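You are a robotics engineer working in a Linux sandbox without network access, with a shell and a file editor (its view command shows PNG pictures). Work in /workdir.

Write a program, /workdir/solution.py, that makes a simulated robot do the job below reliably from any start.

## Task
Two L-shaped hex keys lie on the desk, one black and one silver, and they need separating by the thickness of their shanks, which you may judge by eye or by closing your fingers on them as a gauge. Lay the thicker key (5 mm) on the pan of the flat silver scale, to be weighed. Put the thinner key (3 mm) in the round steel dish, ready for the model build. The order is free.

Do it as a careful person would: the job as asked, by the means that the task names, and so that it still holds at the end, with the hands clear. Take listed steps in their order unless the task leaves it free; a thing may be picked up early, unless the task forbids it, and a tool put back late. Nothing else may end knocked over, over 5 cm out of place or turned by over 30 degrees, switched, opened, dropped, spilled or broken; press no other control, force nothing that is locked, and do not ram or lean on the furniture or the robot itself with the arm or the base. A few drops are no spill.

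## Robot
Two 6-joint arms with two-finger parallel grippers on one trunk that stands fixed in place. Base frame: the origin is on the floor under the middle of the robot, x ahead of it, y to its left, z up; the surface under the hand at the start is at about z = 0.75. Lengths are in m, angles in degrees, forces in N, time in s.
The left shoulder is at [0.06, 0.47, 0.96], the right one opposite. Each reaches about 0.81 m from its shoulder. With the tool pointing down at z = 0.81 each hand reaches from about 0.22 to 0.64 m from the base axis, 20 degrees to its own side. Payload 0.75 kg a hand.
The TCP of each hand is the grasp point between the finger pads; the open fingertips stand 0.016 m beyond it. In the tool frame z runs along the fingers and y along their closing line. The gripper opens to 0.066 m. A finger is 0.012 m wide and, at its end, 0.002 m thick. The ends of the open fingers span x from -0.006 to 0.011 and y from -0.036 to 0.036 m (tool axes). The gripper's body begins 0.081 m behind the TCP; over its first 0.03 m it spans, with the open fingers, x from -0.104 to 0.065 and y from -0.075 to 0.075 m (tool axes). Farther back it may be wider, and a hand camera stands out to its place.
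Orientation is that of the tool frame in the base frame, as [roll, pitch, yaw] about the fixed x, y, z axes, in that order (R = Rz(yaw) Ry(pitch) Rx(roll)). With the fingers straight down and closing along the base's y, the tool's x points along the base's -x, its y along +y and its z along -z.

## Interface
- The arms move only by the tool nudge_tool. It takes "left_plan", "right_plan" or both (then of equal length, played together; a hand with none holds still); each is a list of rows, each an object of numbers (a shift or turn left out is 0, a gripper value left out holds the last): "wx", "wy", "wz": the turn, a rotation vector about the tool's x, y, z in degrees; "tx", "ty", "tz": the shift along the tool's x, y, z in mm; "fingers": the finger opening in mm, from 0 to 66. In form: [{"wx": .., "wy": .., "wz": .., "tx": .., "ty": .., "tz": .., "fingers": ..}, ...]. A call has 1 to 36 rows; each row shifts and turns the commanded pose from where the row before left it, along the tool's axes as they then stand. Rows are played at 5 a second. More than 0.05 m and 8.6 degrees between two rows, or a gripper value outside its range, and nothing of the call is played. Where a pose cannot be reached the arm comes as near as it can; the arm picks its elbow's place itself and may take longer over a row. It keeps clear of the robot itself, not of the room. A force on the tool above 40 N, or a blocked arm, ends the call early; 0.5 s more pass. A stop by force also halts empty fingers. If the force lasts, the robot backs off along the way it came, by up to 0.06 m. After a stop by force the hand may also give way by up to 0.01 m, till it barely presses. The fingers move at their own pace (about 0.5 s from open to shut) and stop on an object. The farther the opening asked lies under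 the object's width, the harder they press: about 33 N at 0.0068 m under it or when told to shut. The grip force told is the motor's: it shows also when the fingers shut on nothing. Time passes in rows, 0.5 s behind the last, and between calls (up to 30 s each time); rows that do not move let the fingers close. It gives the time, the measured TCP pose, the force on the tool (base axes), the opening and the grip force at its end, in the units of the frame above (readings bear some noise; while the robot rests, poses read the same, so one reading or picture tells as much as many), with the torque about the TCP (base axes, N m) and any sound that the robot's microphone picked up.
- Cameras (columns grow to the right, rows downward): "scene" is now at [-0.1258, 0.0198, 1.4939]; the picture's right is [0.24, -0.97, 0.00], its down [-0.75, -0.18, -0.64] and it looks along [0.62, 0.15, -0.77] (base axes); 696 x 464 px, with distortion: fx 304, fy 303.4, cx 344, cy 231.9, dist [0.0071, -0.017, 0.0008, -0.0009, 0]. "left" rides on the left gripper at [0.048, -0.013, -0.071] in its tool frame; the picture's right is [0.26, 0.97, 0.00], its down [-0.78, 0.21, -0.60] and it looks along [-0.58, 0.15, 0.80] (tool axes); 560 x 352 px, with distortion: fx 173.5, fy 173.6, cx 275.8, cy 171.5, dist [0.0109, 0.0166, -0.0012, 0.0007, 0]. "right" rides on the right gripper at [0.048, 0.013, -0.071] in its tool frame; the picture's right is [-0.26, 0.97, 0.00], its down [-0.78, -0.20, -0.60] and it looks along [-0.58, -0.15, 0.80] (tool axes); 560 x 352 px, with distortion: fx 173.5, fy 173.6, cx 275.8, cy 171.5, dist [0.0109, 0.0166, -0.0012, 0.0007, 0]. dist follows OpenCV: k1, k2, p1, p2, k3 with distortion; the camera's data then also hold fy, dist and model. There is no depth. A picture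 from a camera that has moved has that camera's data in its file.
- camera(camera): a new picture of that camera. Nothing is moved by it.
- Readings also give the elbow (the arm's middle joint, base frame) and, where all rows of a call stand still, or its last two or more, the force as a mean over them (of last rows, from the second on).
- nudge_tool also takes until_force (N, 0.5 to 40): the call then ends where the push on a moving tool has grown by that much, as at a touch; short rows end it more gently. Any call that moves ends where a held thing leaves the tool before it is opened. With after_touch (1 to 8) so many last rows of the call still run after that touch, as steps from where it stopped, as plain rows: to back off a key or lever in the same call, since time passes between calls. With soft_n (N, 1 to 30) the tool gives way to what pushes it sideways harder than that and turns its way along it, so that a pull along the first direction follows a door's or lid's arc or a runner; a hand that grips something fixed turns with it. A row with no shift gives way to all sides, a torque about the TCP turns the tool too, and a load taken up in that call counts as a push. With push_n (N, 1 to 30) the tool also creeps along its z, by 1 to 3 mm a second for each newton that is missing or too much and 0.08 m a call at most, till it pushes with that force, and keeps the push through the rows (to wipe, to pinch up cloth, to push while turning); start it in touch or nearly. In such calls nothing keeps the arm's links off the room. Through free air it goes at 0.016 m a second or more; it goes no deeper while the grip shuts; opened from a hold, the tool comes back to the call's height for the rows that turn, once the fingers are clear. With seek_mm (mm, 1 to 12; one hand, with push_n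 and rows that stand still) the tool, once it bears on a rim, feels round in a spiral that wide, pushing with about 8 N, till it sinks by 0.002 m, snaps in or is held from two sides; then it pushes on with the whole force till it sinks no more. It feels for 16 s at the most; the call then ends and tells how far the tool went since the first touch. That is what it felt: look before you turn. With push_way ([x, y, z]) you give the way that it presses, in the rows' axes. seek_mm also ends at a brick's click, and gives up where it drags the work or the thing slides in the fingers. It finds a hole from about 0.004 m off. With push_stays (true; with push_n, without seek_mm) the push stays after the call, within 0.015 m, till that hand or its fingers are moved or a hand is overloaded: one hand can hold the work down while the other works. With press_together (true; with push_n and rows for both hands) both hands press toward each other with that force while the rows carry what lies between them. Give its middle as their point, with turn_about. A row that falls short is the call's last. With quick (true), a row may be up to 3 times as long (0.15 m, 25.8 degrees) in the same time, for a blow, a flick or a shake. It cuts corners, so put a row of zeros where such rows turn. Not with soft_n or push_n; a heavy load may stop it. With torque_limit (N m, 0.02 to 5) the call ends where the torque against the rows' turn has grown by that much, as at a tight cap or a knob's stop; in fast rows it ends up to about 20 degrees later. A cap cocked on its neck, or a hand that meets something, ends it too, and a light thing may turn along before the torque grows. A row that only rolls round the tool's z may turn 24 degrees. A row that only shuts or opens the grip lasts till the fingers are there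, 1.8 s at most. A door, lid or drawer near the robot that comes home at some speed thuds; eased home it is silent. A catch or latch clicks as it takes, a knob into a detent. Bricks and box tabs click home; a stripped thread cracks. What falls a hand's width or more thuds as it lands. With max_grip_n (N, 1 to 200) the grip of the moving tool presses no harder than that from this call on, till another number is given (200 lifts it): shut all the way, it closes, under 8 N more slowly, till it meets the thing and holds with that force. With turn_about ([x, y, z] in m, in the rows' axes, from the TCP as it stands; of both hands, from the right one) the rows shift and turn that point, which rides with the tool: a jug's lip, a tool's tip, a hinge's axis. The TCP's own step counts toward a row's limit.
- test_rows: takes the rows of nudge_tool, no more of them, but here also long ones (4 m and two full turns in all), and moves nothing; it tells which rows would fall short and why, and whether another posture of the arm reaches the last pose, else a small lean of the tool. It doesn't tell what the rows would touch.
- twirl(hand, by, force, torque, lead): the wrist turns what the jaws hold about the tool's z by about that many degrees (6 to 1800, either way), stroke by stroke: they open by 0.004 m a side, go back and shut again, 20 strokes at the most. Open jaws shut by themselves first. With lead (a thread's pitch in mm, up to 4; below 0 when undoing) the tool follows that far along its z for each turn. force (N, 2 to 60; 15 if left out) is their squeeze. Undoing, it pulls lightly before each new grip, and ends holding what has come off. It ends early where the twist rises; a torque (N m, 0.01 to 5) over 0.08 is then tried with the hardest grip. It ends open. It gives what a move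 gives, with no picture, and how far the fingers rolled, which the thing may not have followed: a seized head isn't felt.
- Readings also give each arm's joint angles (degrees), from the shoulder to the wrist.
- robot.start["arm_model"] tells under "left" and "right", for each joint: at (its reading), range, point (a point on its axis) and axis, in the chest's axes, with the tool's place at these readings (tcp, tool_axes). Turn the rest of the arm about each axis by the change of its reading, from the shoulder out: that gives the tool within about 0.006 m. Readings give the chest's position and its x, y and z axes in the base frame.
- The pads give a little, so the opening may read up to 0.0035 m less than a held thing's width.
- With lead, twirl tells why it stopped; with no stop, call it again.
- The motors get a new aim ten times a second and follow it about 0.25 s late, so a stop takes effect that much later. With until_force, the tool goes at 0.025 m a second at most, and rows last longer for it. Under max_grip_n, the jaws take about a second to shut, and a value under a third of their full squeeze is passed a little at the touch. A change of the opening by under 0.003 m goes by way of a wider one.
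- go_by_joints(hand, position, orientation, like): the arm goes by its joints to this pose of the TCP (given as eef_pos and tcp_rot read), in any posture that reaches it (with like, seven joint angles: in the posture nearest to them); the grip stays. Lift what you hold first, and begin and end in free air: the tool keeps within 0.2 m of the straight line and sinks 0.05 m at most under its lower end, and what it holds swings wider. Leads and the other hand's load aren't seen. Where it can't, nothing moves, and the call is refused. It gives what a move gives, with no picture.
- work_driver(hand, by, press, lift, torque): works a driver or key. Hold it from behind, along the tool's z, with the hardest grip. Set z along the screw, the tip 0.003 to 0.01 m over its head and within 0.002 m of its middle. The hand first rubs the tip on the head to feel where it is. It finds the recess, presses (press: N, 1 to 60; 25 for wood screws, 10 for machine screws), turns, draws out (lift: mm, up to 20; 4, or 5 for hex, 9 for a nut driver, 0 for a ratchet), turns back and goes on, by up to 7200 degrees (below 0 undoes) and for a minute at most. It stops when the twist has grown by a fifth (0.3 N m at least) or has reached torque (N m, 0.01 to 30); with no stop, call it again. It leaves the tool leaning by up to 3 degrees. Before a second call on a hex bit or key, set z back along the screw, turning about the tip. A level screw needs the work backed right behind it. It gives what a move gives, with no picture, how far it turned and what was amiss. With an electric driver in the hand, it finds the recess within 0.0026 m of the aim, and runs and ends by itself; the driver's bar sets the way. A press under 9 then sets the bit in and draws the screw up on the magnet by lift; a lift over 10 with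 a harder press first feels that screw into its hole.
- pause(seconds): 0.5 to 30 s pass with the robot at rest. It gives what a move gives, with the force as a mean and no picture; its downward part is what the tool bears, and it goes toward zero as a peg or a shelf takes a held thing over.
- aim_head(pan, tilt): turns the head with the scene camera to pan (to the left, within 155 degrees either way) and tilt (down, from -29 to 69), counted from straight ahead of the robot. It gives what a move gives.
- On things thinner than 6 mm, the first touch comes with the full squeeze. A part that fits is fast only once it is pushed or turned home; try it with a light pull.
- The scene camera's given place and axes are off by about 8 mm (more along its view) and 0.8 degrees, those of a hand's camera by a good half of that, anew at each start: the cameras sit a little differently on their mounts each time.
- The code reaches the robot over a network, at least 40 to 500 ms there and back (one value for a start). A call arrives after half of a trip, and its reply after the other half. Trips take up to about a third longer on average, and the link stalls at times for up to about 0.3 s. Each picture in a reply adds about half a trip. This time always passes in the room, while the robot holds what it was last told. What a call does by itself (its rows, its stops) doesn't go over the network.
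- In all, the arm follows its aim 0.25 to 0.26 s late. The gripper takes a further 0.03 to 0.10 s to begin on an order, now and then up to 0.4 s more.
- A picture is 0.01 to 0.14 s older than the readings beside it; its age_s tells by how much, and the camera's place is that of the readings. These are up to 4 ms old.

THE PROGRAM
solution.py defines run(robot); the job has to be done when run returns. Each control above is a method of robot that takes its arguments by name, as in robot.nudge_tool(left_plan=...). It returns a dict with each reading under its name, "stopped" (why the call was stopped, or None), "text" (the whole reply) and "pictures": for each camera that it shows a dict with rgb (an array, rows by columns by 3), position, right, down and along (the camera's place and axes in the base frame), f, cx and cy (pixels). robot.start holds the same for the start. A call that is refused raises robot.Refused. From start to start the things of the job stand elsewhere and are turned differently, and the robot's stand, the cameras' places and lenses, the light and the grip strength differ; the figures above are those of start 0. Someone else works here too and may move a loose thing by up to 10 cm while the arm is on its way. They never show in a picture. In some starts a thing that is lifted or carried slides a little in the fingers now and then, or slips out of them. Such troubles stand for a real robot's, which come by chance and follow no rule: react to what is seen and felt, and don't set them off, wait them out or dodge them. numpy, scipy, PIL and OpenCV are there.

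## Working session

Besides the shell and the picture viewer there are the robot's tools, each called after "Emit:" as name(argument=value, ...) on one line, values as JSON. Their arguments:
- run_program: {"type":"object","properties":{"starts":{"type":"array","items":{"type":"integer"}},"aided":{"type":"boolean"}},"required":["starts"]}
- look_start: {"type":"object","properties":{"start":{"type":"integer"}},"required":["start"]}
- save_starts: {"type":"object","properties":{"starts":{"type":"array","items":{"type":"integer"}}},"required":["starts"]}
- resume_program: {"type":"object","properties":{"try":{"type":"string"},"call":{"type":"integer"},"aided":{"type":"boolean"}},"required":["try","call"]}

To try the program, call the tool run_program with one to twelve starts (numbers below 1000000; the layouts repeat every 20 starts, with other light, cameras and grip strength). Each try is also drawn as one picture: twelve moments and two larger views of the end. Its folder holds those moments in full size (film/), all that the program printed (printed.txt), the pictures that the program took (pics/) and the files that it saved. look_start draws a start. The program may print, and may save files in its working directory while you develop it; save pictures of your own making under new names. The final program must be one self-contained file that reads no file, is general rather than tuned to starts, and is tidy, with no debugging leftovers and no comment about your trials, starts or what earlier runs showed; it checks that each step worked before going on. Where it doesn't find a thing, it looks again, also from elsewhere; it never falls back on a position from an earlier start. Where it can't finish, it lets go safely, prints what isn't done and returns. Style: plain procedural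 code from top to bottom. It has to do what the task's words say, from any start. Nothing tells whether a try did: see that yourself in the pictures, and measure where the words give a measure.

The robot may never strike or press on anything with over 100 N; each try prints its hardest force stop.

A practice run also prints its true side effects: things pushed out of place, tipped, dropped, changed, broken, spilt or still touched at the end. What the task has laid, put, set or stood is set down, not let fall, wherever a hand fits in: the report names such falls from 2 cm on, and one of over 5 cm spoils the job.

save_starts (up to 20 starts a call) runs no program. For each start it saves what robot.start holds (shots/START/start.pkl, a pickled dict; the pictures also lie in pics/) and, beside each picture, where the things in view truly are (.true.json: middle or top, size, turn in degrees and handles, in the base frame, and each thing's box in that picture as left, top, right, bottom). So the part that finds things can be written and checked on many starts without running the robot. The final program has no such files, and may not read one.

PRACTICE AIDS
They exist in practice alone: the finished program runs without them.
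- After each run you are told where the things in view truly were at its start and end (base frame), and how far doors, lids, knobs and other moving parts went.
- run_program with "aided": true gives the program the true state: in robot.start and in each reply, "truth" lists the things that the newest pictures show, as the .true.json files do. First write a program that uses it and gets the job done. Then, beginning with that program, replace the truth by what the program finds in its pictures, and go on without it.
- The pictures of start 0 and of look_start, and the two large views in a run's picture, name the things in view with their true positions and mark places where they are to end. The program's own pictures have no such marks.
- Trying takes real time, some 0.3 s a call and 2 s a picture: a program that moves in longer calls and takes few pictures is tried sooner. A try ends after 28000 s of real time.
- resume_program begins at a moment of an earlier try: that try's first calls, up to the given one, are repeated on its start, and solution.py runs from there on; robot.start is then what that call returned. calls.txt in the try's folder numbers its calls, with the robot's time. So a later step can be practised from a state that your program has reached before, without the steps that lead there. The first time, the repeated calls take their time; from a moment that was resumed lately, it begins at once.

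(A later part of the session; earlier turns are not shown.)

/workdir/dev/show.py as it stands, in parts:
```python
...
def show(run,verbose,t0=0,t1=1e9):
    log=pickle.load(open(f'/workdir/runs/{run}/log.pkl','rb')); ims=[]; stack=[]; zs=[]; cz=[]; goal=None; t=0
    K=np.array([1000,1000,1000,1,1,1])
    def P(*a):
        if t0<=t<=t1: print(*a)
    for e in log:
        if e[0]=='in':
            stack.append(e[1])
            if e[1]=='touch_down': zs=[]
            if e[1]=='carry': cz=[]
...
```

Emit:
run_program(starts=[1000,1001,1002,1003,1004,1005,1006,1007,1008,1009])

```text
start 1000: the program ran to its end; ended at 122 s after 95 calls; force stops 0; side effects: none; picture: runs/017_start1000/film.png
truly, at the start (base frame, m): 5 mm black hex key middle [0.356, 0.022, 0.752], turned -27.0 degrees; parts scale pan top [0.608, 0.12, 0.768], turned -90.0 degrees; 3 mm silver hex key middle [0.486, -0.108, 0.751], turned -175.0 degrees; steel parts dish middle [0.584, -0.245, 0.76], turned -78.0 degrees; parts scale tare button middle [0.504, 0.065, 0.769], slid to -0.0 (shut 0.0, open 0.002); parts scale middle [0.59, 0.12, 0.759], turned -90.0 degrees
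truly, at the end (base frame, m): 5 mm black hex key middle [0.626, 0.115, 0.77], turned -124.0 degrees; parts scale pan top [0.608, 0.12, 0.768], turned -90.0 degrees; 3 mm silver hex key middle [0.588, -0.242, 0.756], turned -156.0 degrees; steel parts dish middle [0.583, -0.243, 0.76], turned -78.0 degrees; hub carrier middle [0.618, -0.414, 0.766], turned -70.0 degrees; hub carrier middle [0.617, -0.462, 0.766], turned -120.0 degrees; model shock absorber middle [0.617, -0.515, 0.757], turned -90.0 degrees; model shock absorber middle [0.616, -0.55, 0.757], turned -90.0 degrees; small screwdriver middle [0.686, 0.364, 0.758], turned 7.0 degrees; instruction sheet middle [0.435, 0.75, 0.75], its own corners [[0.323, 0.813, 0.75], [0.338, 0.665, 0.75], [0.547, 0.687, 0.75], [0.532, 0.834, 0.75]], 100% lying open
truly, parts that move: parts scale tare button slides from 0 (shut) to 2 (open) mm: -0 at the start, -0 to -0 on the way, -0 at the end; right suspension arm turns from 0 (shut) to 22 (open) degrees: -0 at the start, -0 to -0 on the way, -0 at the end; crown gear turns from 0 (shut) to 360 (open) degrees: -0 at the start, -0 to -0 on the way, -0 at the end; left suspension arm turns from 0 (shut) to 22 (open) degrees: -0 at the start, -0 to -0 on the way, -0 at the end; tester knob turns from 0 (shut) to 135 (open) degrees: 45 at the start, 45 to 45 on the way, 45 at the end; tester switch slides from 0 (shut) to 10 (open) mm: 0 at the start, 0 to 0 on the way, 0 at the end; shock absorber rod slides from 0 (shut) to 11 (open) mm: -0 at the start, -0 to -0 on the way, -0 at the end
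Holding the thick key; the fingers read 4.8 mm.
Holding the thin key; the fingers read 2.0 mm.
Done: the thick key to the scale.
Done: the thin key to the dish.

start 1001: the program ran to its end; ended at 121 s after 92 calls; force stops 0; side effects: none; picture: runs/017_start1001/film.png
truly, at the start (base frame, m): 5 mm black hex key middle [0.246, 0.159, 0.752], turned -133.0 degrees; parts scale pan top [0.508, 0.17, 0.768], turned -90.0 degrees; 3 mm silver hex key middle [0.392, -0.078, 0.751], turned 28.0 degrees; steel parts dish middle [0.494, -0.142, 0.76], turned -75.0 degrees; parts scale tare button middle [0.404, 0.115, 0.769], slid to -0.0 (shut 0.0, open 0.002); parts scale middle [0.49, 0.17, 0.759], turned -90.0 degrees; steel washer middle [0.484, -0.118, 0.755], turned -35.0 degrees; small screwdriver middle [0.586, 0.414, 0.758], turned 7.0 degrees; drive shaft middle [0.578, -0.29, 0.753], turned -94.0 degrees; hub carrier middle [0.518, -0.364, 0.766], turned -70.0 degrees; drive shaft middle [0.6, -0.29, 0.753], turned -84.0 degrees; hub carrier middle [0.517, -0.412, 0.766], turned -120.0 degrees; gearbox cover middle [0.688, -0.082, 0.761], turned 176.0 degrees; thread lock tube middle [0.679, 0.338, 0.756], turned 39.0 degrees
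truly, at the end (base frame, m): 5 mm black hex key middle [0.512, 0.166, 0.77], turned -98.0 degrees; parts scale pan top [0.508, 0.17, 0.768], turned -90.0 degrees; 3 mm silver hex key middle [0.497, -0.145, 0.755], turned 30.0 degrees; steel parts dish middle [0.499, -0.144, 0.76], turned -75.0 degrees; wheel nut middle [0.515, -0.365, 0.78], turned -70.0 degrees; hub carrier middle [0.517, -0.412, 0.766], turned -120.0 degrees; hub carrier middle [0.518, -0.364, 0.766], turned -70.0 degrees; model shock absorber middle [0.517, -0.465, 0.757], turned -90.0 degrees; model shock absorber middle [0.517, -0.5, 0.757], turned -90.0 degrees; shock absorber rod middle [0.542, -0.465, 0.757], slid to -0.0 (shut 0.0, open 0.011); small screwdriver middle [0.586, 0.414, 0.758], turned 7.0 degrees; tester knob middle [0.62, -0.445, 0.782], turned to 45.0 degrees (shut 0.0, open 135.0); drive shaft middle [0.578, -0.29, 0.753], turned -94.0 degrees; parts scale middle [0.49, 0.17, 0.759], turned -90.0 degrees; parts scale tare button middle [0.404, 0.115, 0.769], slid to -0.0 (shut 0.0, open 0.002); servo tester middle [0.631, -0.445, 0.763], turned -90.0 degrees
truly, parts that move: parts scale tare button slides from 0 (shut) to 2 (open) mm: -0 at the start, -0 to -0 on the way, -0 at the end; shock absorber rod slides from 0 (shut) to 11 (open) mm: -0 at the start, -0 to -0 on the way, -0 at the end; tester knob turns from 0 (shut) to 135 (open) degrees: 45 at the start, 45 to 45 on the way, 45 at the end; right suspension arm turns from 0 (shut) to 22 (open) degrees: -0 at the start, -0 to -0 on the way, -0 at the end; tester switch slides from 0 (shut) to 10 (open) mm: 0 at the start, 0 to 0 on the way, 0 at the end
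Holding the thick key; the fingers read 4.7 mm.
Holding the thin key; the fingers read 2.2 mm.
Done: the thick key to the scale.
Done: the thin key to the dish.

start 1002: the program ran to its end; ended at 256 s after 193 calls; force stops 0; side effects: none; picture: runs/017_start1002/film.png
truly, at the start (base frame, m): 5 mm black hex key middle [0.336, 0.236, 0.752], turned 123.0 degrees; parts scale pan top [0.558, 0.12, 0.768], turned -90.0 degrees; 3 mm silver hex key middle [0.384, -0.097, 0.751], turned 108.0 degrees; steel parts dish middle [0.526, -0.078, 0.76], turned 172.0 degrees; parts scale tare button middle [0.454, 0.065, 0.769], slid to -0.0 (shut 0.0, open 0.002); parts scale middle [0.54, 0.12, 0.759], turned -90.0 degrees; small screwdriver middle [0.636, 0.364, 0.758], turned 7.0 degrees; drive shaft middle [0.628, -0.34, 0.753], turned -94.0 degrees; hub carrier middle [0.568, -0.414, 0.766], turned -70.0 degrees
truly, at the end (base frame, m): 5 mm black hex key middle [0.567, 0.121, 0.77], turned 87.0 degrees; parts scale pan top [0.558, 0.12, 0.768], turned -90.0 degrees; 3 mm silver hex key middle [0.526, -0.078, 0.756], turned -24.0 degrees; steel parts dish middle [0.525, -0.081, 0.76], turned 172.0 degrees; hub carrier middle [0.568, -0.414, 0.766], turned -70.0 degrees; hub carrier middle [0.567, -0.462, 0.766], turned -120.0 degrees; model shock absorber middle [0.567, -0.515, 0.757], turned -90.0 degrees; model shock absorber middle [0.566, -0.55, 0.757], turned -90.0 degrees; small screwdriver middle [0.636, 0.364, 0.758], turned 7.0 degrees; drive shaft middle [0.628, -0.34, 0.753], turned -94.0 degrees; instruction sheet middle [0.385, 0.75, 0.75], its own corners [[0.273, 0.813, 0.75], [0.288, 0.665, 0.75], [0.497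, 0.687, 0.75], [0.482, 0.834, 0.75]], 100% lying open; drive shaft middle [0.65, -0.34, 0.753], turned -84.0 degrees; tester knob middle [0.67, -0.495, 0.782], turned to 45.0 degrees (shut 0.0, open 135.0); art brush middle [0.65, 0.508, 0.755], turned -1.0 degrees
truly, parts that move: parts scale tare button slides from 0 (shut) to 2 (open) mm: -0 at the start, -0 to -0 on the way, -0 at the end; tester knob turns from 0 (shut) to 135 (open) degrees: 45 at the start, 45 to 45 on the way, 45 at the end; right suspension arm turns from 0 (shut) to 22 (open) degrees: -0 at the start, -0 to -0 on the way, -0 at the end; crown gear turns from 0 (shut) to 360 (open) degrees: -0 at the start, -0 to -0 on the way, -0 at the end; pinion shaft turns from 0 (shut) to 360 (open) degrees: -0 at the start, -0 to -0 on the way, -0 at the end
Holding the thick key; the fingers read 5.0 mm.
The key slipped from the fingers.
Holding the thin key; the fingers read 2.2 mm.
Holding the thick key; the fingers read 5.0 mm.
The key slipped from the fingers.
Holding the thick key; the fingers read 5.0 mm.
The key slipped from the fingers.
Holding the thick key; the fingers read 5.0 mm.
Done: the thick key to the scale.
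Done: the thin key to the dish.

start 1003: the program ran to its end; ended at 121 s after 94 calls; force stops 0; side effects: none; picture: runs/017_start1003/film.png
truly, at the start (base frame, m): 5 mm black hex key middle [0.37, -0.019, 0.752], turned 147.0 degrees; parts scale pan top [0.558, 0.12, 0.768], turned -90.0 degrees; 3 mm silver hex key middle [0.384, -0.189, 0.751], turned -161.0 degrees; steel parts dish middle [0.537, -0.137, 0.76], turned -121.0 degrees; parts scale tare button middle [0.454, 0.065, 0.769], slid to -0.0 (shut 0.0, open 0.002); hub carrier middle [0.568, -0.414, 0.766], turned -70.0 degrees; drive shaft middle [0.628, -0.34, 0.753], turned -94.0 degrees; drive shaft middle [0.65, -0.34, 0.753], turned -84.0 degrees; parts scale middle [0.54, 0.12, 0.759], turned -90.0 degrees; hub carrier middle [0.567, -0.462, 0.766], turned -120.0 degrees; gearbox cover middle [0.738, -0.132, 0.761], turned 176.0 degrees; model shock absorber middle [0.567, -0.515, 0.757], turned -90.0 degrees
truly, at the end (base frame, m): 5 mm black hex key middle [0.555, 0.113, 0.77], turned -168.0 degrees; parts scale pan top [0.558, 0.12, 0.768], turned -90.0 degrees; 3 mm silver hex key middle [0.536, -0.133, 0.755], turned -89.0 degrees; steel parts dish middle [0.534, -0.136, 0.76], turned -122.0 degrees; hub carrier middle [0.568, -0.414, 0.766], turned -70.0 degrees; hub carrier middle [0.567, -0.462, 0.766], turned -120.0 degrees; model shock absorber middle [0.567, -0.515, 0.757], turned -90.0 degrees; model shock absorber middle [0.566, -0.55, 0.757], turned -90.0 degrees; small screwdriver middle [0.636, 0.364, 0.758], turned 7.0 degrees; drive shaft middle [0.628, -0.34, 0.753], turned -94.0 degrees; instruction sheet middle [0.385, 0.75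, 0.75], its own corners [[0.273, 0.813, 0.75], [0.288, 0.665, 0.75], [0.497, 0.687, 0.75], [0.482, 0.834, 0.75]], 100% lying open; tester knob middle [0.67, -0.495, 0.782], turned to 45.0 degrees (shut 0.0, open 135.0); drive shaft middle [0.65, -0.34, 0.753], turned -84.0 degrees; art brush middle [0.65, 0.508, 0.755], turned -1.0 degrees
truly, parts that move: parts scale tare button slides from 0 (shut) to 2 (open) mm: -0 at the start, -0 to -0 on the way, -0 at the end; tester knob turns from 0 (shut) to 135 (open) degrees: 45 at the start, 45 to 45 on the way, 45 at the end; right suspension arm turns from 0 (shut) to 22 (open) degrees: -0 at the start, -0 to -0 on the way, -0 at the end; crown gear turns from 0 (shut) to 360 (open) degrees: -0 at the start, -0 to -0 on the way, -0 at the end
Holding the thick key; the fingers read 4.8 mm.
Holding the thin key; the fingers read 2.1 mm.
Done: the thick key to the scale.
Done: the thin key to the dish.

start 1004: the program ran to its end; ended at 240 s after 195 calls; force stops 0; side effects: none; picture: runs/017_start1004/film.png
truly, at the start (base frame, m): 5 mm black hex key middle [0.302, 0.241, 0.752], turned -178.0 degrees; parts scale pan top [0.508, 0.17, 0.768], turned -90.0 degrees; 3 mm silver hex key middle [0.315, 0.003, 0.751], turned -129.0 degrees; steel parts dish middle [0.463, 0.006, 0.76], turned 170.0 degrees; parts scale tare button middle [0.404, 0.115, 0.769], slid to -0.0 (shut 0.0, open 0.002); steel washer middle [0.482, -0.016, 0.755], turned 170.0 degrees; steel washer middle [0.489, 0.005, 0.755], turned -150.0 degrees; parts scale middle [0.49, 0.17, 0.759], turned -90.0 degrees; small screwdriver middle [0.586, 0.414, 0.758], turned 7.0 degrees; gearbox cover middle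 [0.688, -0.082, 0.761], turned 176.0 degrees; drive shaft middle [0.578, -0.29, 0.753], turned -94.0 degrees; drive shaft middle [0.6, -0.29, 0.753], turned -84.0 degrees
truly, at the end (base frame, m): 5 mm black hex key middle [0.506, 0.166, 0.77], turned 152.0 degrees; parts scale pan top [0.508, 0.17, 0.768], turned -90.0 degrees; 3 mm silver hex key middle [0.464, 0.012, 0.755], turned -58.0 degrees; steel parts dish middle [0.463, 0.006, 0.76], turned 170.0 degrees; hub carrier middle [0.517, -0.412, 0.766], turned -120.0 degrees; hub carrier middle [0.518, -0.364, 0.766], turned -70.0 degrees; model shock absorber middle [0.517, -0.465, 0.757], turned -90.0 degrees; model shock absorber middle [0.517, -0.5, 0.757], turned -90.0 degrees; small screwdriver middle [0.586, 0.414, 0.758], turned 7.0 degrees; tester knob middle [0.62, -0.445, 0.782], turned to 45.0 degrees (shut 0.0, open 135.0); drive shaft middle [0.578, -0.29, 0.753], turned -94.0 degrees; parts scale middle [0.49, 0.17, 0.759], turned -90.0 degrees; parts scale tare button middle [0.404, 0.115, 0.769], slid to -0.0 (shut 0.0, open 0.002); servo tester middle [0.631, -0.445, 0.763], turned -90.0 degrees; drive shaft middle [0.6, -0.29, 0.753], turned -84.0 degrees; art brush middle [0.6, 0.558, 0.755], turned -1.0 degrees
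truly, parts that move: parts scale tare button slides from 0 (shut) to 2 (open) mm: -0 at the start, -0 to -0 on the way, -0 at the end; tester knob turns from 0 (shut) to 135 (open) degrees: 45 at the start, 45 to 45 on the way, 45 at the end; right suspension arm turns from 0 (shut) to 22 (open) degrees: -0 at the start, -0 to -0 on the way, -0 at the end
Holding the thick key; the fingers read 4.7 mm.
The key slipped from the fingers.
Holding the thin key; the fingers read 2.2 mm.
Holding the thick key; the fingers read 4.7 mm.
The key slipped from the fingers.
Holding the thick key; the fingers read 4.7 mm.
The key slipped from the fingers.
Holding the thick key; the fingers read 4.7 mm.
Done: the thick key to the scale.
Done: the thin key to the dish.

start 1005: the program ran to its end; ended at 124 s after 95 calls; force stops 0; side effects: none; picture: runs/017_start1005/film.png
truly, at the start (base frame, m): 5 mm black hex key middle [0.411, 0.042, 0.752], turned 50.0 degrees; parts scale pan top [0.608, 0.07, 0.768], turned -90.0 degrees; 3 mm silver hex key middle [0.462, -0.268, 0.751], turned 165.0 degrees; steel parts dish middle [0.475, -0.126, 0.76], turned -140.0 degrees; parts scale tare button middle [0.504, 0.015, 0.769], slid to -0.0 (shut 0.0, open 0.002); parts scale middle [0.59, 0.07, 0.759], turned -90.0 degrees; small screwdriver middle [0.685, 0.314, 0.758], turned 7.0 degrees
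truly, at the end (base frame, m): 5 mm black hex key middle [0.605, 0.062, 0.77], turned -146.0 degrees; parts scale pan top [0.608, 0.07, 0.768], turned -90.0 degrees; 3 mm silver hex key middle [0.477, -0.123, 0.756], turned -172.0 degrees; steel parts dish middle [0.475, -0.126, 0.76], turned -140.0 degrees; instruction sheet middle [0.435, 0.7, 0.75], its own corners [[0.323, 0.763, 0.75], [0.338, 0.615, 0.75], [0.547, 0.637, 0.75], [0.532, 0.784, 0.75]], 100% lying open; hub carrier middle [0.618, -0.464, 0.766], turned -70.0 degrees; hub carrier middle [0.617, -0.512, 0.766], turned -120.0 degrees; model shock absorber middle [0.616, -0.565, 0.757], turned -90.0 degrees; model shock absorber middle [0.616, -0.6, 0.757], turned -90.0 degrees; small screwdriver middle [0.685, 0.314, 0.758], turned 7.0 degrees; drive shaft middle [0.678, -0.39, 0.753], turned -94.0 degrees
truly, parts that move: parts scale tare button slides from 0 (shut) to 2 (open) mm: -0 at the start, -0 to -0 on the way, -0 at the end; right suspension arm turns from 0 (shut) to 22 (open) degrees: -0 at the start, -0 to -0 on the way, -0 at the end; crown gear turns from 0 (shut) to 360 (open) degrees: -0 at the start, -0 to -0 on the way, -0 at the end; left suspension arm turns from 0 (shut) to 22 (open) degrees: -0 at the start, -0 to -0 on the way, -0 at the end; tester switch slides from 0 (shut) to 10 (open) mm: 0 at the start, 0 to 0 on the way, 0 at the end; shock absorber rod slides from 0 (shut) to 11 (open) mm: -0 at the start, -0 to -0 on the way, -0 at the end
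Holding the thick key; the fingers read 4.7 mm.
Holding the thin key; the fingers read 2.0 mm.
Done: the thick key to the scale.
Done: the thin key to the dish.

start 1006: the program ran to its end; ended at 117 s after 93 calls; force stops 0; side effects: none; picture: runs/017_start1006/film.png
truly, at the start (base frame, m): 5 mm black hex key middle [0.33, -0.026, 0.752], turned -99.0 degrees; parts scale pan top [0.508, 0.07, 0.768], turned -90.0 degrees; 3 mm silver hex key middle [0.376, -0.181, 0.751], turned 71.0 degrees; steel parts dish middle [0.504, -0.169, 0.76], turned -109.0 degrees; parts scale tare button middle [0.404, 0.015, 0.769], slid to -0.0 (shut 0.0, open 0.002); parts scale middle [0.49, 0.07, 0.759], turned -90.0 degrees; drive shaft middle [0.578, -0.39, 0.753], turned -94.0 degrees; hub carrier middle [0.518, -0.464, 0.766], turned -70.0 degrees; drive shaft middle [0.6, -0.39, 0.753], turned -84.0 degrees; hub carrier middle [0.517, -0.512, 0.766], turned -120.0 degrees; gearbox cover middle [0.688, -0.182, 0.761], turned 176.0 degrees; model rear wing middle [0.69, -0.4, 0.781], turned -6.0 degrees; model shock absorber middle [0.516, -0.565, 0.757], turned -90.0 degrees
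truly, at the end (base frame, m): 5 mm black hex key middle [0.513, 0.07, 0.77], turned -113.0 degrees; parts scale pan top [0.508, 0.07, 0.768], turned -90.0 degrees; 3 mm silver hex key middle [0.504, -0.169, 0.756], turned 62.0 degrees; steel parts dish middle [0.504, -0.169, 0.76], turned -108.0 degrees; hub carrier middle [0.518, -0.464, 0.766], turned -70.0 degrees; hub carrier middle [0.517, -0.512, 0.766], turned -120.0 degrees; model shock absorber middle [0.516, -0.565, 0.757], turned -90.0 degrees; small screwdriver middle [0.585, 0.314, 0.758], turned 7.0 degrees; shock absorber rod middle [0.542, -0.565, 0.757], slid to -0.0 (shut 0.0, open 0.011); drive shaft middle [0.578, -0.39, 0.753], turned -94.0 degrees; model shock absorber middle [0.516, -0.6, 0.757], turned -90.0 degrees; instruction sheet middle [0.335, 0.7, 0.75], its own corners [[0.223, 0.763, 0.75], [0.238, 0.615, 0.75], [0.447, 0.637, 0.75], [0.432, 0.784, 0.75]], 100% lying open; drive shaft middle [0.6, -0.39, 0.753], turned -84.0 degrees; art brush middle [0.6, 0.458, 0.755], turned -1.0 degrees; tester knob middle [0.62, -0.545, 0.782], turned to 45.0 degrees (shut 0.0, open 135.0); art brush middle [0.615, 0.43, 0.755], turned 2.0 degrees
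truly, parts that move: parts scale tare button slides from 0 (shut) to 2 (open) mm: -0 at the start, -0 to -0 on the way, -0 at the end; shock absorber rod slides from 0 (shut) to 11 (open) mm: -0 at the start, -0 to -0 on the way, -0 at the end; tester knob turns from 0 (shut) to 135 (open) degrees: 45 at the start, 45 to 45 on the way, 45 at the end; tester switch slides from 0 (shut) to 10 (open) mm: 0 at the start, 0 to 0 on the way, 0 at the end; right suspension arm turns from 0 (shut) to 22 (open) degrees: -0 at the start, -0 to -0 on the way, -0 at the end; crown gear turns from 0 (shut) to 360 (open) degrees: -0 at the start, -0 to -0 on the way, -0 at the end
Holding the thick key; the fingers read 5.0 mm.
Holding the thin key; the fingers read 2.2 mm.
Done: the thick key to the scale.
Done: the thin key to the dish.

start 1007: the program ran to its end; ended at 234 s after 151 calls; force stops 0; side effects: none; picture: runs/017_start1007/film.png
truly, at the start (base frame, m): 5 mm black hex key middle [0.369, -0.01, 0.752], turned 150.0 degrees; parts scale pan top [0.608, 0.07, 0.768], turned -90.0 degrees; 3 mm silver hex key middle [0.391, -0.172, 0.751], turned -141.0 degrees; steel parts dish middle [0.54, -0.259, 0.76], turned -137.0 degrees; steel washer middle [0.557, -0.239, 0.755], turned -97.0 degrees; parts scale tare button middle [0.504, 0.015, 0.769], slid to -0.0 (shut 0.0, open 0.002); parts scale middle [0.59, 0.07, 0.759], turned -90.0 degrees; hub carrier middle [0.618, -0.464, 0.766], turned -70.0 degrees; drive shaft middle [0.678, -0.39, 0.753], turned -94.0 degrees; drive shaft middle [0.7, -0.39, 0.753], turned -84.0 degrees; hub carrier middle [0.617, -0.511, 0.766], turned -120.0 degrees; gearbox cover middle [0.788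, -0.182, 0.761], turned 176.0 degrees; model shock absorber middle [0.617, -0.565, 0.757], turned -90.0 degrees; model rear wing middle [0.79, -0.4, 0.781], turned -6.0 degrees
truly, at the end (base frame, m): 5 mm black hex key middle [0.607, 0.072, 0.77], turned -178.0 degrees; parts scale pan top [0.608, 0.07, 0.768], turned -90.0 degrees; 3 mm silver hex key middle [0.544, -0.259, 0.756], turned -150.0 degrees; steel parts dish middle [0.541, -0.261, 0.76], turned -137.0 degrees; instruction sheet middle [0.435, 0.7, 0.75], its own corners [[0.323, 0.763, 0.75], [0.338, 0.615, 0.75], [0.547, 0.637, 0.75], [0.532, 0.785, 0.75]], 100% lying open; hub carrier middle [0.618, -0.464, 0.766], turned -70.0 degrees; hub carrier middle [0.617, -0.511, 0.766], turned -120.0 degrees; model shock absorber middle [0.617, -0.565, 0.757], turned -90.0 degrees; small screwdriver middle [0.685, 0.314, 0.758], turned 7.0 degrees; model shock absorber middle [0.617, -0.6, 0.757], turned -90.0 degrees
truly, parts that move: parts scale tare button slides from 0 (shut) to 2 (open) mm: -0 at the start, -0 to -0 on the way, -0 at the end; tester knob turns from 0 (shut) to 135 (open) degrees: 45 at the start, 45 to 45 on the way, 45 at the end; tester switch slides from 0 (shut) to 10 (open) mm: 0 at the start, 0 to 0 on the way, 0 at the end; shock absorber rod slides from 0 (shut) to 11 (open) mm: -0 at the start, -0 to -0 on the way, -0 at the end; right suspension arm turns from 0 (shut) to 22 (open) degrees: -0 at the start, -0 to -0 on the way, -0 at the end; crown gear turns from 0 (shut) to 360 (open) degrees: -0 at the start, -0 to -0 on the way, -0 at the end
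The fingers could not be lined up with the thick key; looking again.
Holding the thin key; the fingers read 2.1 mm.
Holding the thick key; the fingers read 4.8 mm.
The key slipped from the fingers.
Holding the thick key; the fingers read 4.8 mm.
Done: the thick key to the scale.
Done: the thin key to the dish.

start 1008: the program ran to its end; ended at 132 s after 98 calls; force stops 0; side effects: none; picture: runs/017_start1008/film.png
truly, at the start (base frame, m): 5 mm black hex key middle [0.3, 0.048, 0.752], turned 56.0 degrees; parts scale pan top [0.558, 0.07, 0.768], turned -90.0 degrees; 3 mm silver hex key middle [0.433, -0.26, 0.751], turned -34.0 degrees; steel parts dish middle [0.427, -0.096, 0.76], turned -109.0 degrees; hub carrier middle [0.568, -0.464, 0.766], turned -70.0 degrees; drive shaft middle [0.628, -0.39, 0.753], turned -94.0 degrees; steel washer middle [0.451, -0.081, 0.755], turned -109.0 degrees; drive shaft middle [0.65, -0.39, 0.753], turned -84.0 degrees; steel washer middle [0.433, -0.07, 0.755], turned -69.0 degrees; hub carrier middle [0.567, -0.511, 0.766], turned -120.0 degrees; parts scale tare button middle [0.454, 0.015, 0.769], slid to -0.0 (shut 0.0, open 0.002); model shock absorber middle [0.567, -0.565, 0.757], turned -90.0 degrees; tester switch middle [0.64, -0.54, 0.78], slid to 0.0 (shut 0.0, open 0.01); model rear wing middle [0.74, -0.4, 0.781], turned -6.0 degrees; shock absorber rod middle [0.592, -0.565, 0.757], slid to -0.0 (shut 0.0, open 0.011); parts scale middle [0.54, 0.07, 0.759], turned -90.0 degrees
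truly, at the end (base frame, m): 5 mm black hex key middle [0.568, 0.061, 0.77], turned -147.0 degrees; parts scale pan top [0.558, 0.07, 0.768], turned -90.0 degrees; 3 mm silver hex key middle [0.43, -0.091, 0.755], turned -4.0 degrees; steel parts dish middle [0.428, -0.09, 0.76], turned -109.0 degrees; hub carrier middle [0.568, -0.464, 0.766], turned -70.0 degrees; hub carrier middle [0.567, -0.511, 0.766], turned -120.0 degrees; instruction sheet middle [0.385, 0.7, 0.75], its own corners [[0.273, 0.763, 0.75], [0.288, 0.615, 0.75], [0.497, 0.637, 0.75], [0.482, 0.785, 0.75]], 100% lying open; model shock absorber middle [0.567, -0.565, 0.757], turned -90.0 degrees; small screwdriver middle [0.635, 0.314, 0.758], turned 7.0 degrees; model shock absorber middle [0.567, -0.6, 0.757], turned -90.0 degrees; drive shaft middle [0.628, -0.39, 0.753], turned -94.0 degrees; drive shaft middle [0.65, -0.39, 0.753], turned -84.0 degrees; art brush middle [0.65, 0.458, 0.755], turned -1.0 degrees; tester knob middle [0.67, -0.545, 0.782], turned to 45.0 degrees (shut 0.0, open 135.0)
truly, parts that move: parts scale tare button slides from 0 (shut) to 2 (open) mm: -0 at the start, -0 to -0 on the way, -0 at the end; tester switch slides from 0 (shut) to 10 (open) mm: 0 at the start, 0 to 0 on the way, 0 at the end; shock absorber rod slides from 0 (shut) to 11 (open) mm: -0 at the start, -0 to -0 on the way, -0 at the end; right suspension arm turns from 0 (shut) to 22 (open) degrees: -0 at the start, -0 to -0 on the way, -0 at the end; crown gear turns from 0 (shut) to 360 (open) degrees: -0 at the start, -0 to -0 on the way, -0 at the end; left suspension arm turns from 0 (shut) to 22 (open) degrees: -0 at the start, -0 to -0 on the way, -0 at the end; tester knob turns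 from 0 (shut) to 135 (open) degrees: 45 at the start, 45 to 45 on the way, 45 at the end
Holding the thick key; the fingers read 4.8 mm.
Holding the thin key; the fingers read 1.9 mm.
Done: the thick key to the scale.
Done: the thin key to the dish.

start 1009: the program ran to its end; ended at 122 s after 97 calls; force stops 0; side effects: none; picture: runs/017_start1009/film.png
truly, at the start (base frame, m): 5 mm black hex key middle [0.316, 0.273, 0.752], turned -46.0 degrees; parts scale pan top [0.508, 0.17, 0.768], turned -90.0 degrees; 3 mm silver hex key middle [0.419, 0.004, 0.751], turned 13.0 degrees; steel parts dish middle [0.482, -0.082, 0.76], turned -68.0 degrees; parts scale middle [0.49, 0.17, 0.759], turned -90.0 degrees; parts scale tare button middle [0.404, 0.115, 0.769], slid to -0.0 (shut 0.0, open 0.002); small screwdriver middle [0.586, 0.414, 0.758], turned 7.0 degrees; steel washer middle [0.469, -0.059, 0.755], turned -28.0 degrees; steel washer middle [0.49, -0.055, 0.755], turned -68.0 degrees; white cap middle [0.66, 0.361, 0.758], turned 39.0 degrees; thread lock tube middle [0.679, 0.338, 0.756], turned 39.0 degrees; drive cup middle [0.754, 0.232, 0.756], turned 47.0 degrees; art brush middle [0.615, 0.53, 0.755], turned 2.0 degrees; art brush middle [0.6, 0.558, 0.755], turned -1.0 degrees
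truly, at the end (base frame, m): 5 mm black hex key middle [0.51, 0.175, 0.77], turned -49.0 degrees; parts scale pan top [0.508, 0.17, 0.768], turned -90.0 degrees; 3 mm silver hex key middle [0.485, -0.087, 0.755], turned 21.0 degrees; steel parts dish middle [0.484, -0.086, 0.76], turned -67.0 degrees; hub carrier middle [0.517, -0.412, 0.766], turned -120.0 degrees; hub carrier middle [0.518, -0.364, 0.766], turned -70.0 degrees; model shock absorber middle [0.517, -0.465, 0.757], turned -90.0 degrees; model shock absorber middle [0.517, -0.5, 0.757], turned -90.0 degrees; small screwdriver middle [0.586, 0.414, 0.758], turned 7.0 degrees; tester knob middle [0.62, -0.445, 0.782], turned to 45.0 degrees (shut 0.0, open 135.0); drive shaft middle [0.578, -0.29, 0.753], turned -94.0 degrees; parts scale middle [0.49, 0.17, 0.759], turned -90.0 degrees; parts scale tare button middle [0.404, 0.115, 0.769], slid to -0.0 (shut 0.0, open 0.002); servo tester middle [0.631, -0.445, 0.763], turned -90.0 degrees; drive shaft middle [0.6, -0.29, 0.753], turned -84.0 degrees; art brush middle [0.6, 0.558, 0.755], turned -1.0 degrees
truly, parts that move: parts scale tare button slides from 0 (shut) to 2 (open) mm: -0 at the start, -0 to -0 on the way, -0 at the end; shock absorber rod slides from 0 (shut) to 11 (open) mm: -0 at the start, -0 to -0 on the way, -0 at the end; tester knob turns from 0 (shut) to 135 (open) degrees: 45 at the start, 45 to 45 on the way, 45 at the end; right suspension arm turns from 0 (shut) to 22 (open) degrees: -0 at the start, -0 to -0 on the way, -0 at the end; crown gear turns from 0 (shut) to 360 (open) degrees: -0 at the start, -0 to -0 on the way, -0 at the end; pinion shaft turns from 0 (shut) to 360 (open) degrees: -0 at the start, -0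 to -0 on the way, -0 at the end
Holding the thick key; the fingers read 4.8 mm.
Holding the thin key; the fingers read 2.0 mm.
Done: the thick key to the scale.
Done: the thin key to the dish.
```

```bash
cd /workdir/dev; cat > ends.py <<'E'
import sys,glob,cv2,numpy as np,re
rows=[]
for d in sorted(glob.glob('/workdir/runs/'+sys.argv[1]+'_*')):
    f=sorted(glob.glob(d+'/film/*.png'))[-1]; im=cv2.imread(f); h,w=im.shape[:2]
    a=cv2.resize(im[int(.15*h):int(.68*h),int(.1*w):int(.95*w)],(480,200),interpolation=cv2.INTER_CUBIC)
    hp=[p for p in sorted(glob.glob(d+'/pics/*.png')) if 'scene' not in p][-1]
    b=cv2.resize(cv2.imread(hp)[0:200,170:370],(200,200))
    t=np.hstack([a,b]); cv2.putText(t,d.split('start')[-1],(3,16),0,0.6,(0,0,255),2); rows.append(t)
while len(rows)%2: rows.append(rows[0]*0)
cv2.imwrite('m.png',np.vstack([np.hstack(rows[i:i+2]) for i in range(0,len(rows),2)]))
E
python3 ends.py 017
```

```text
(no output)
```

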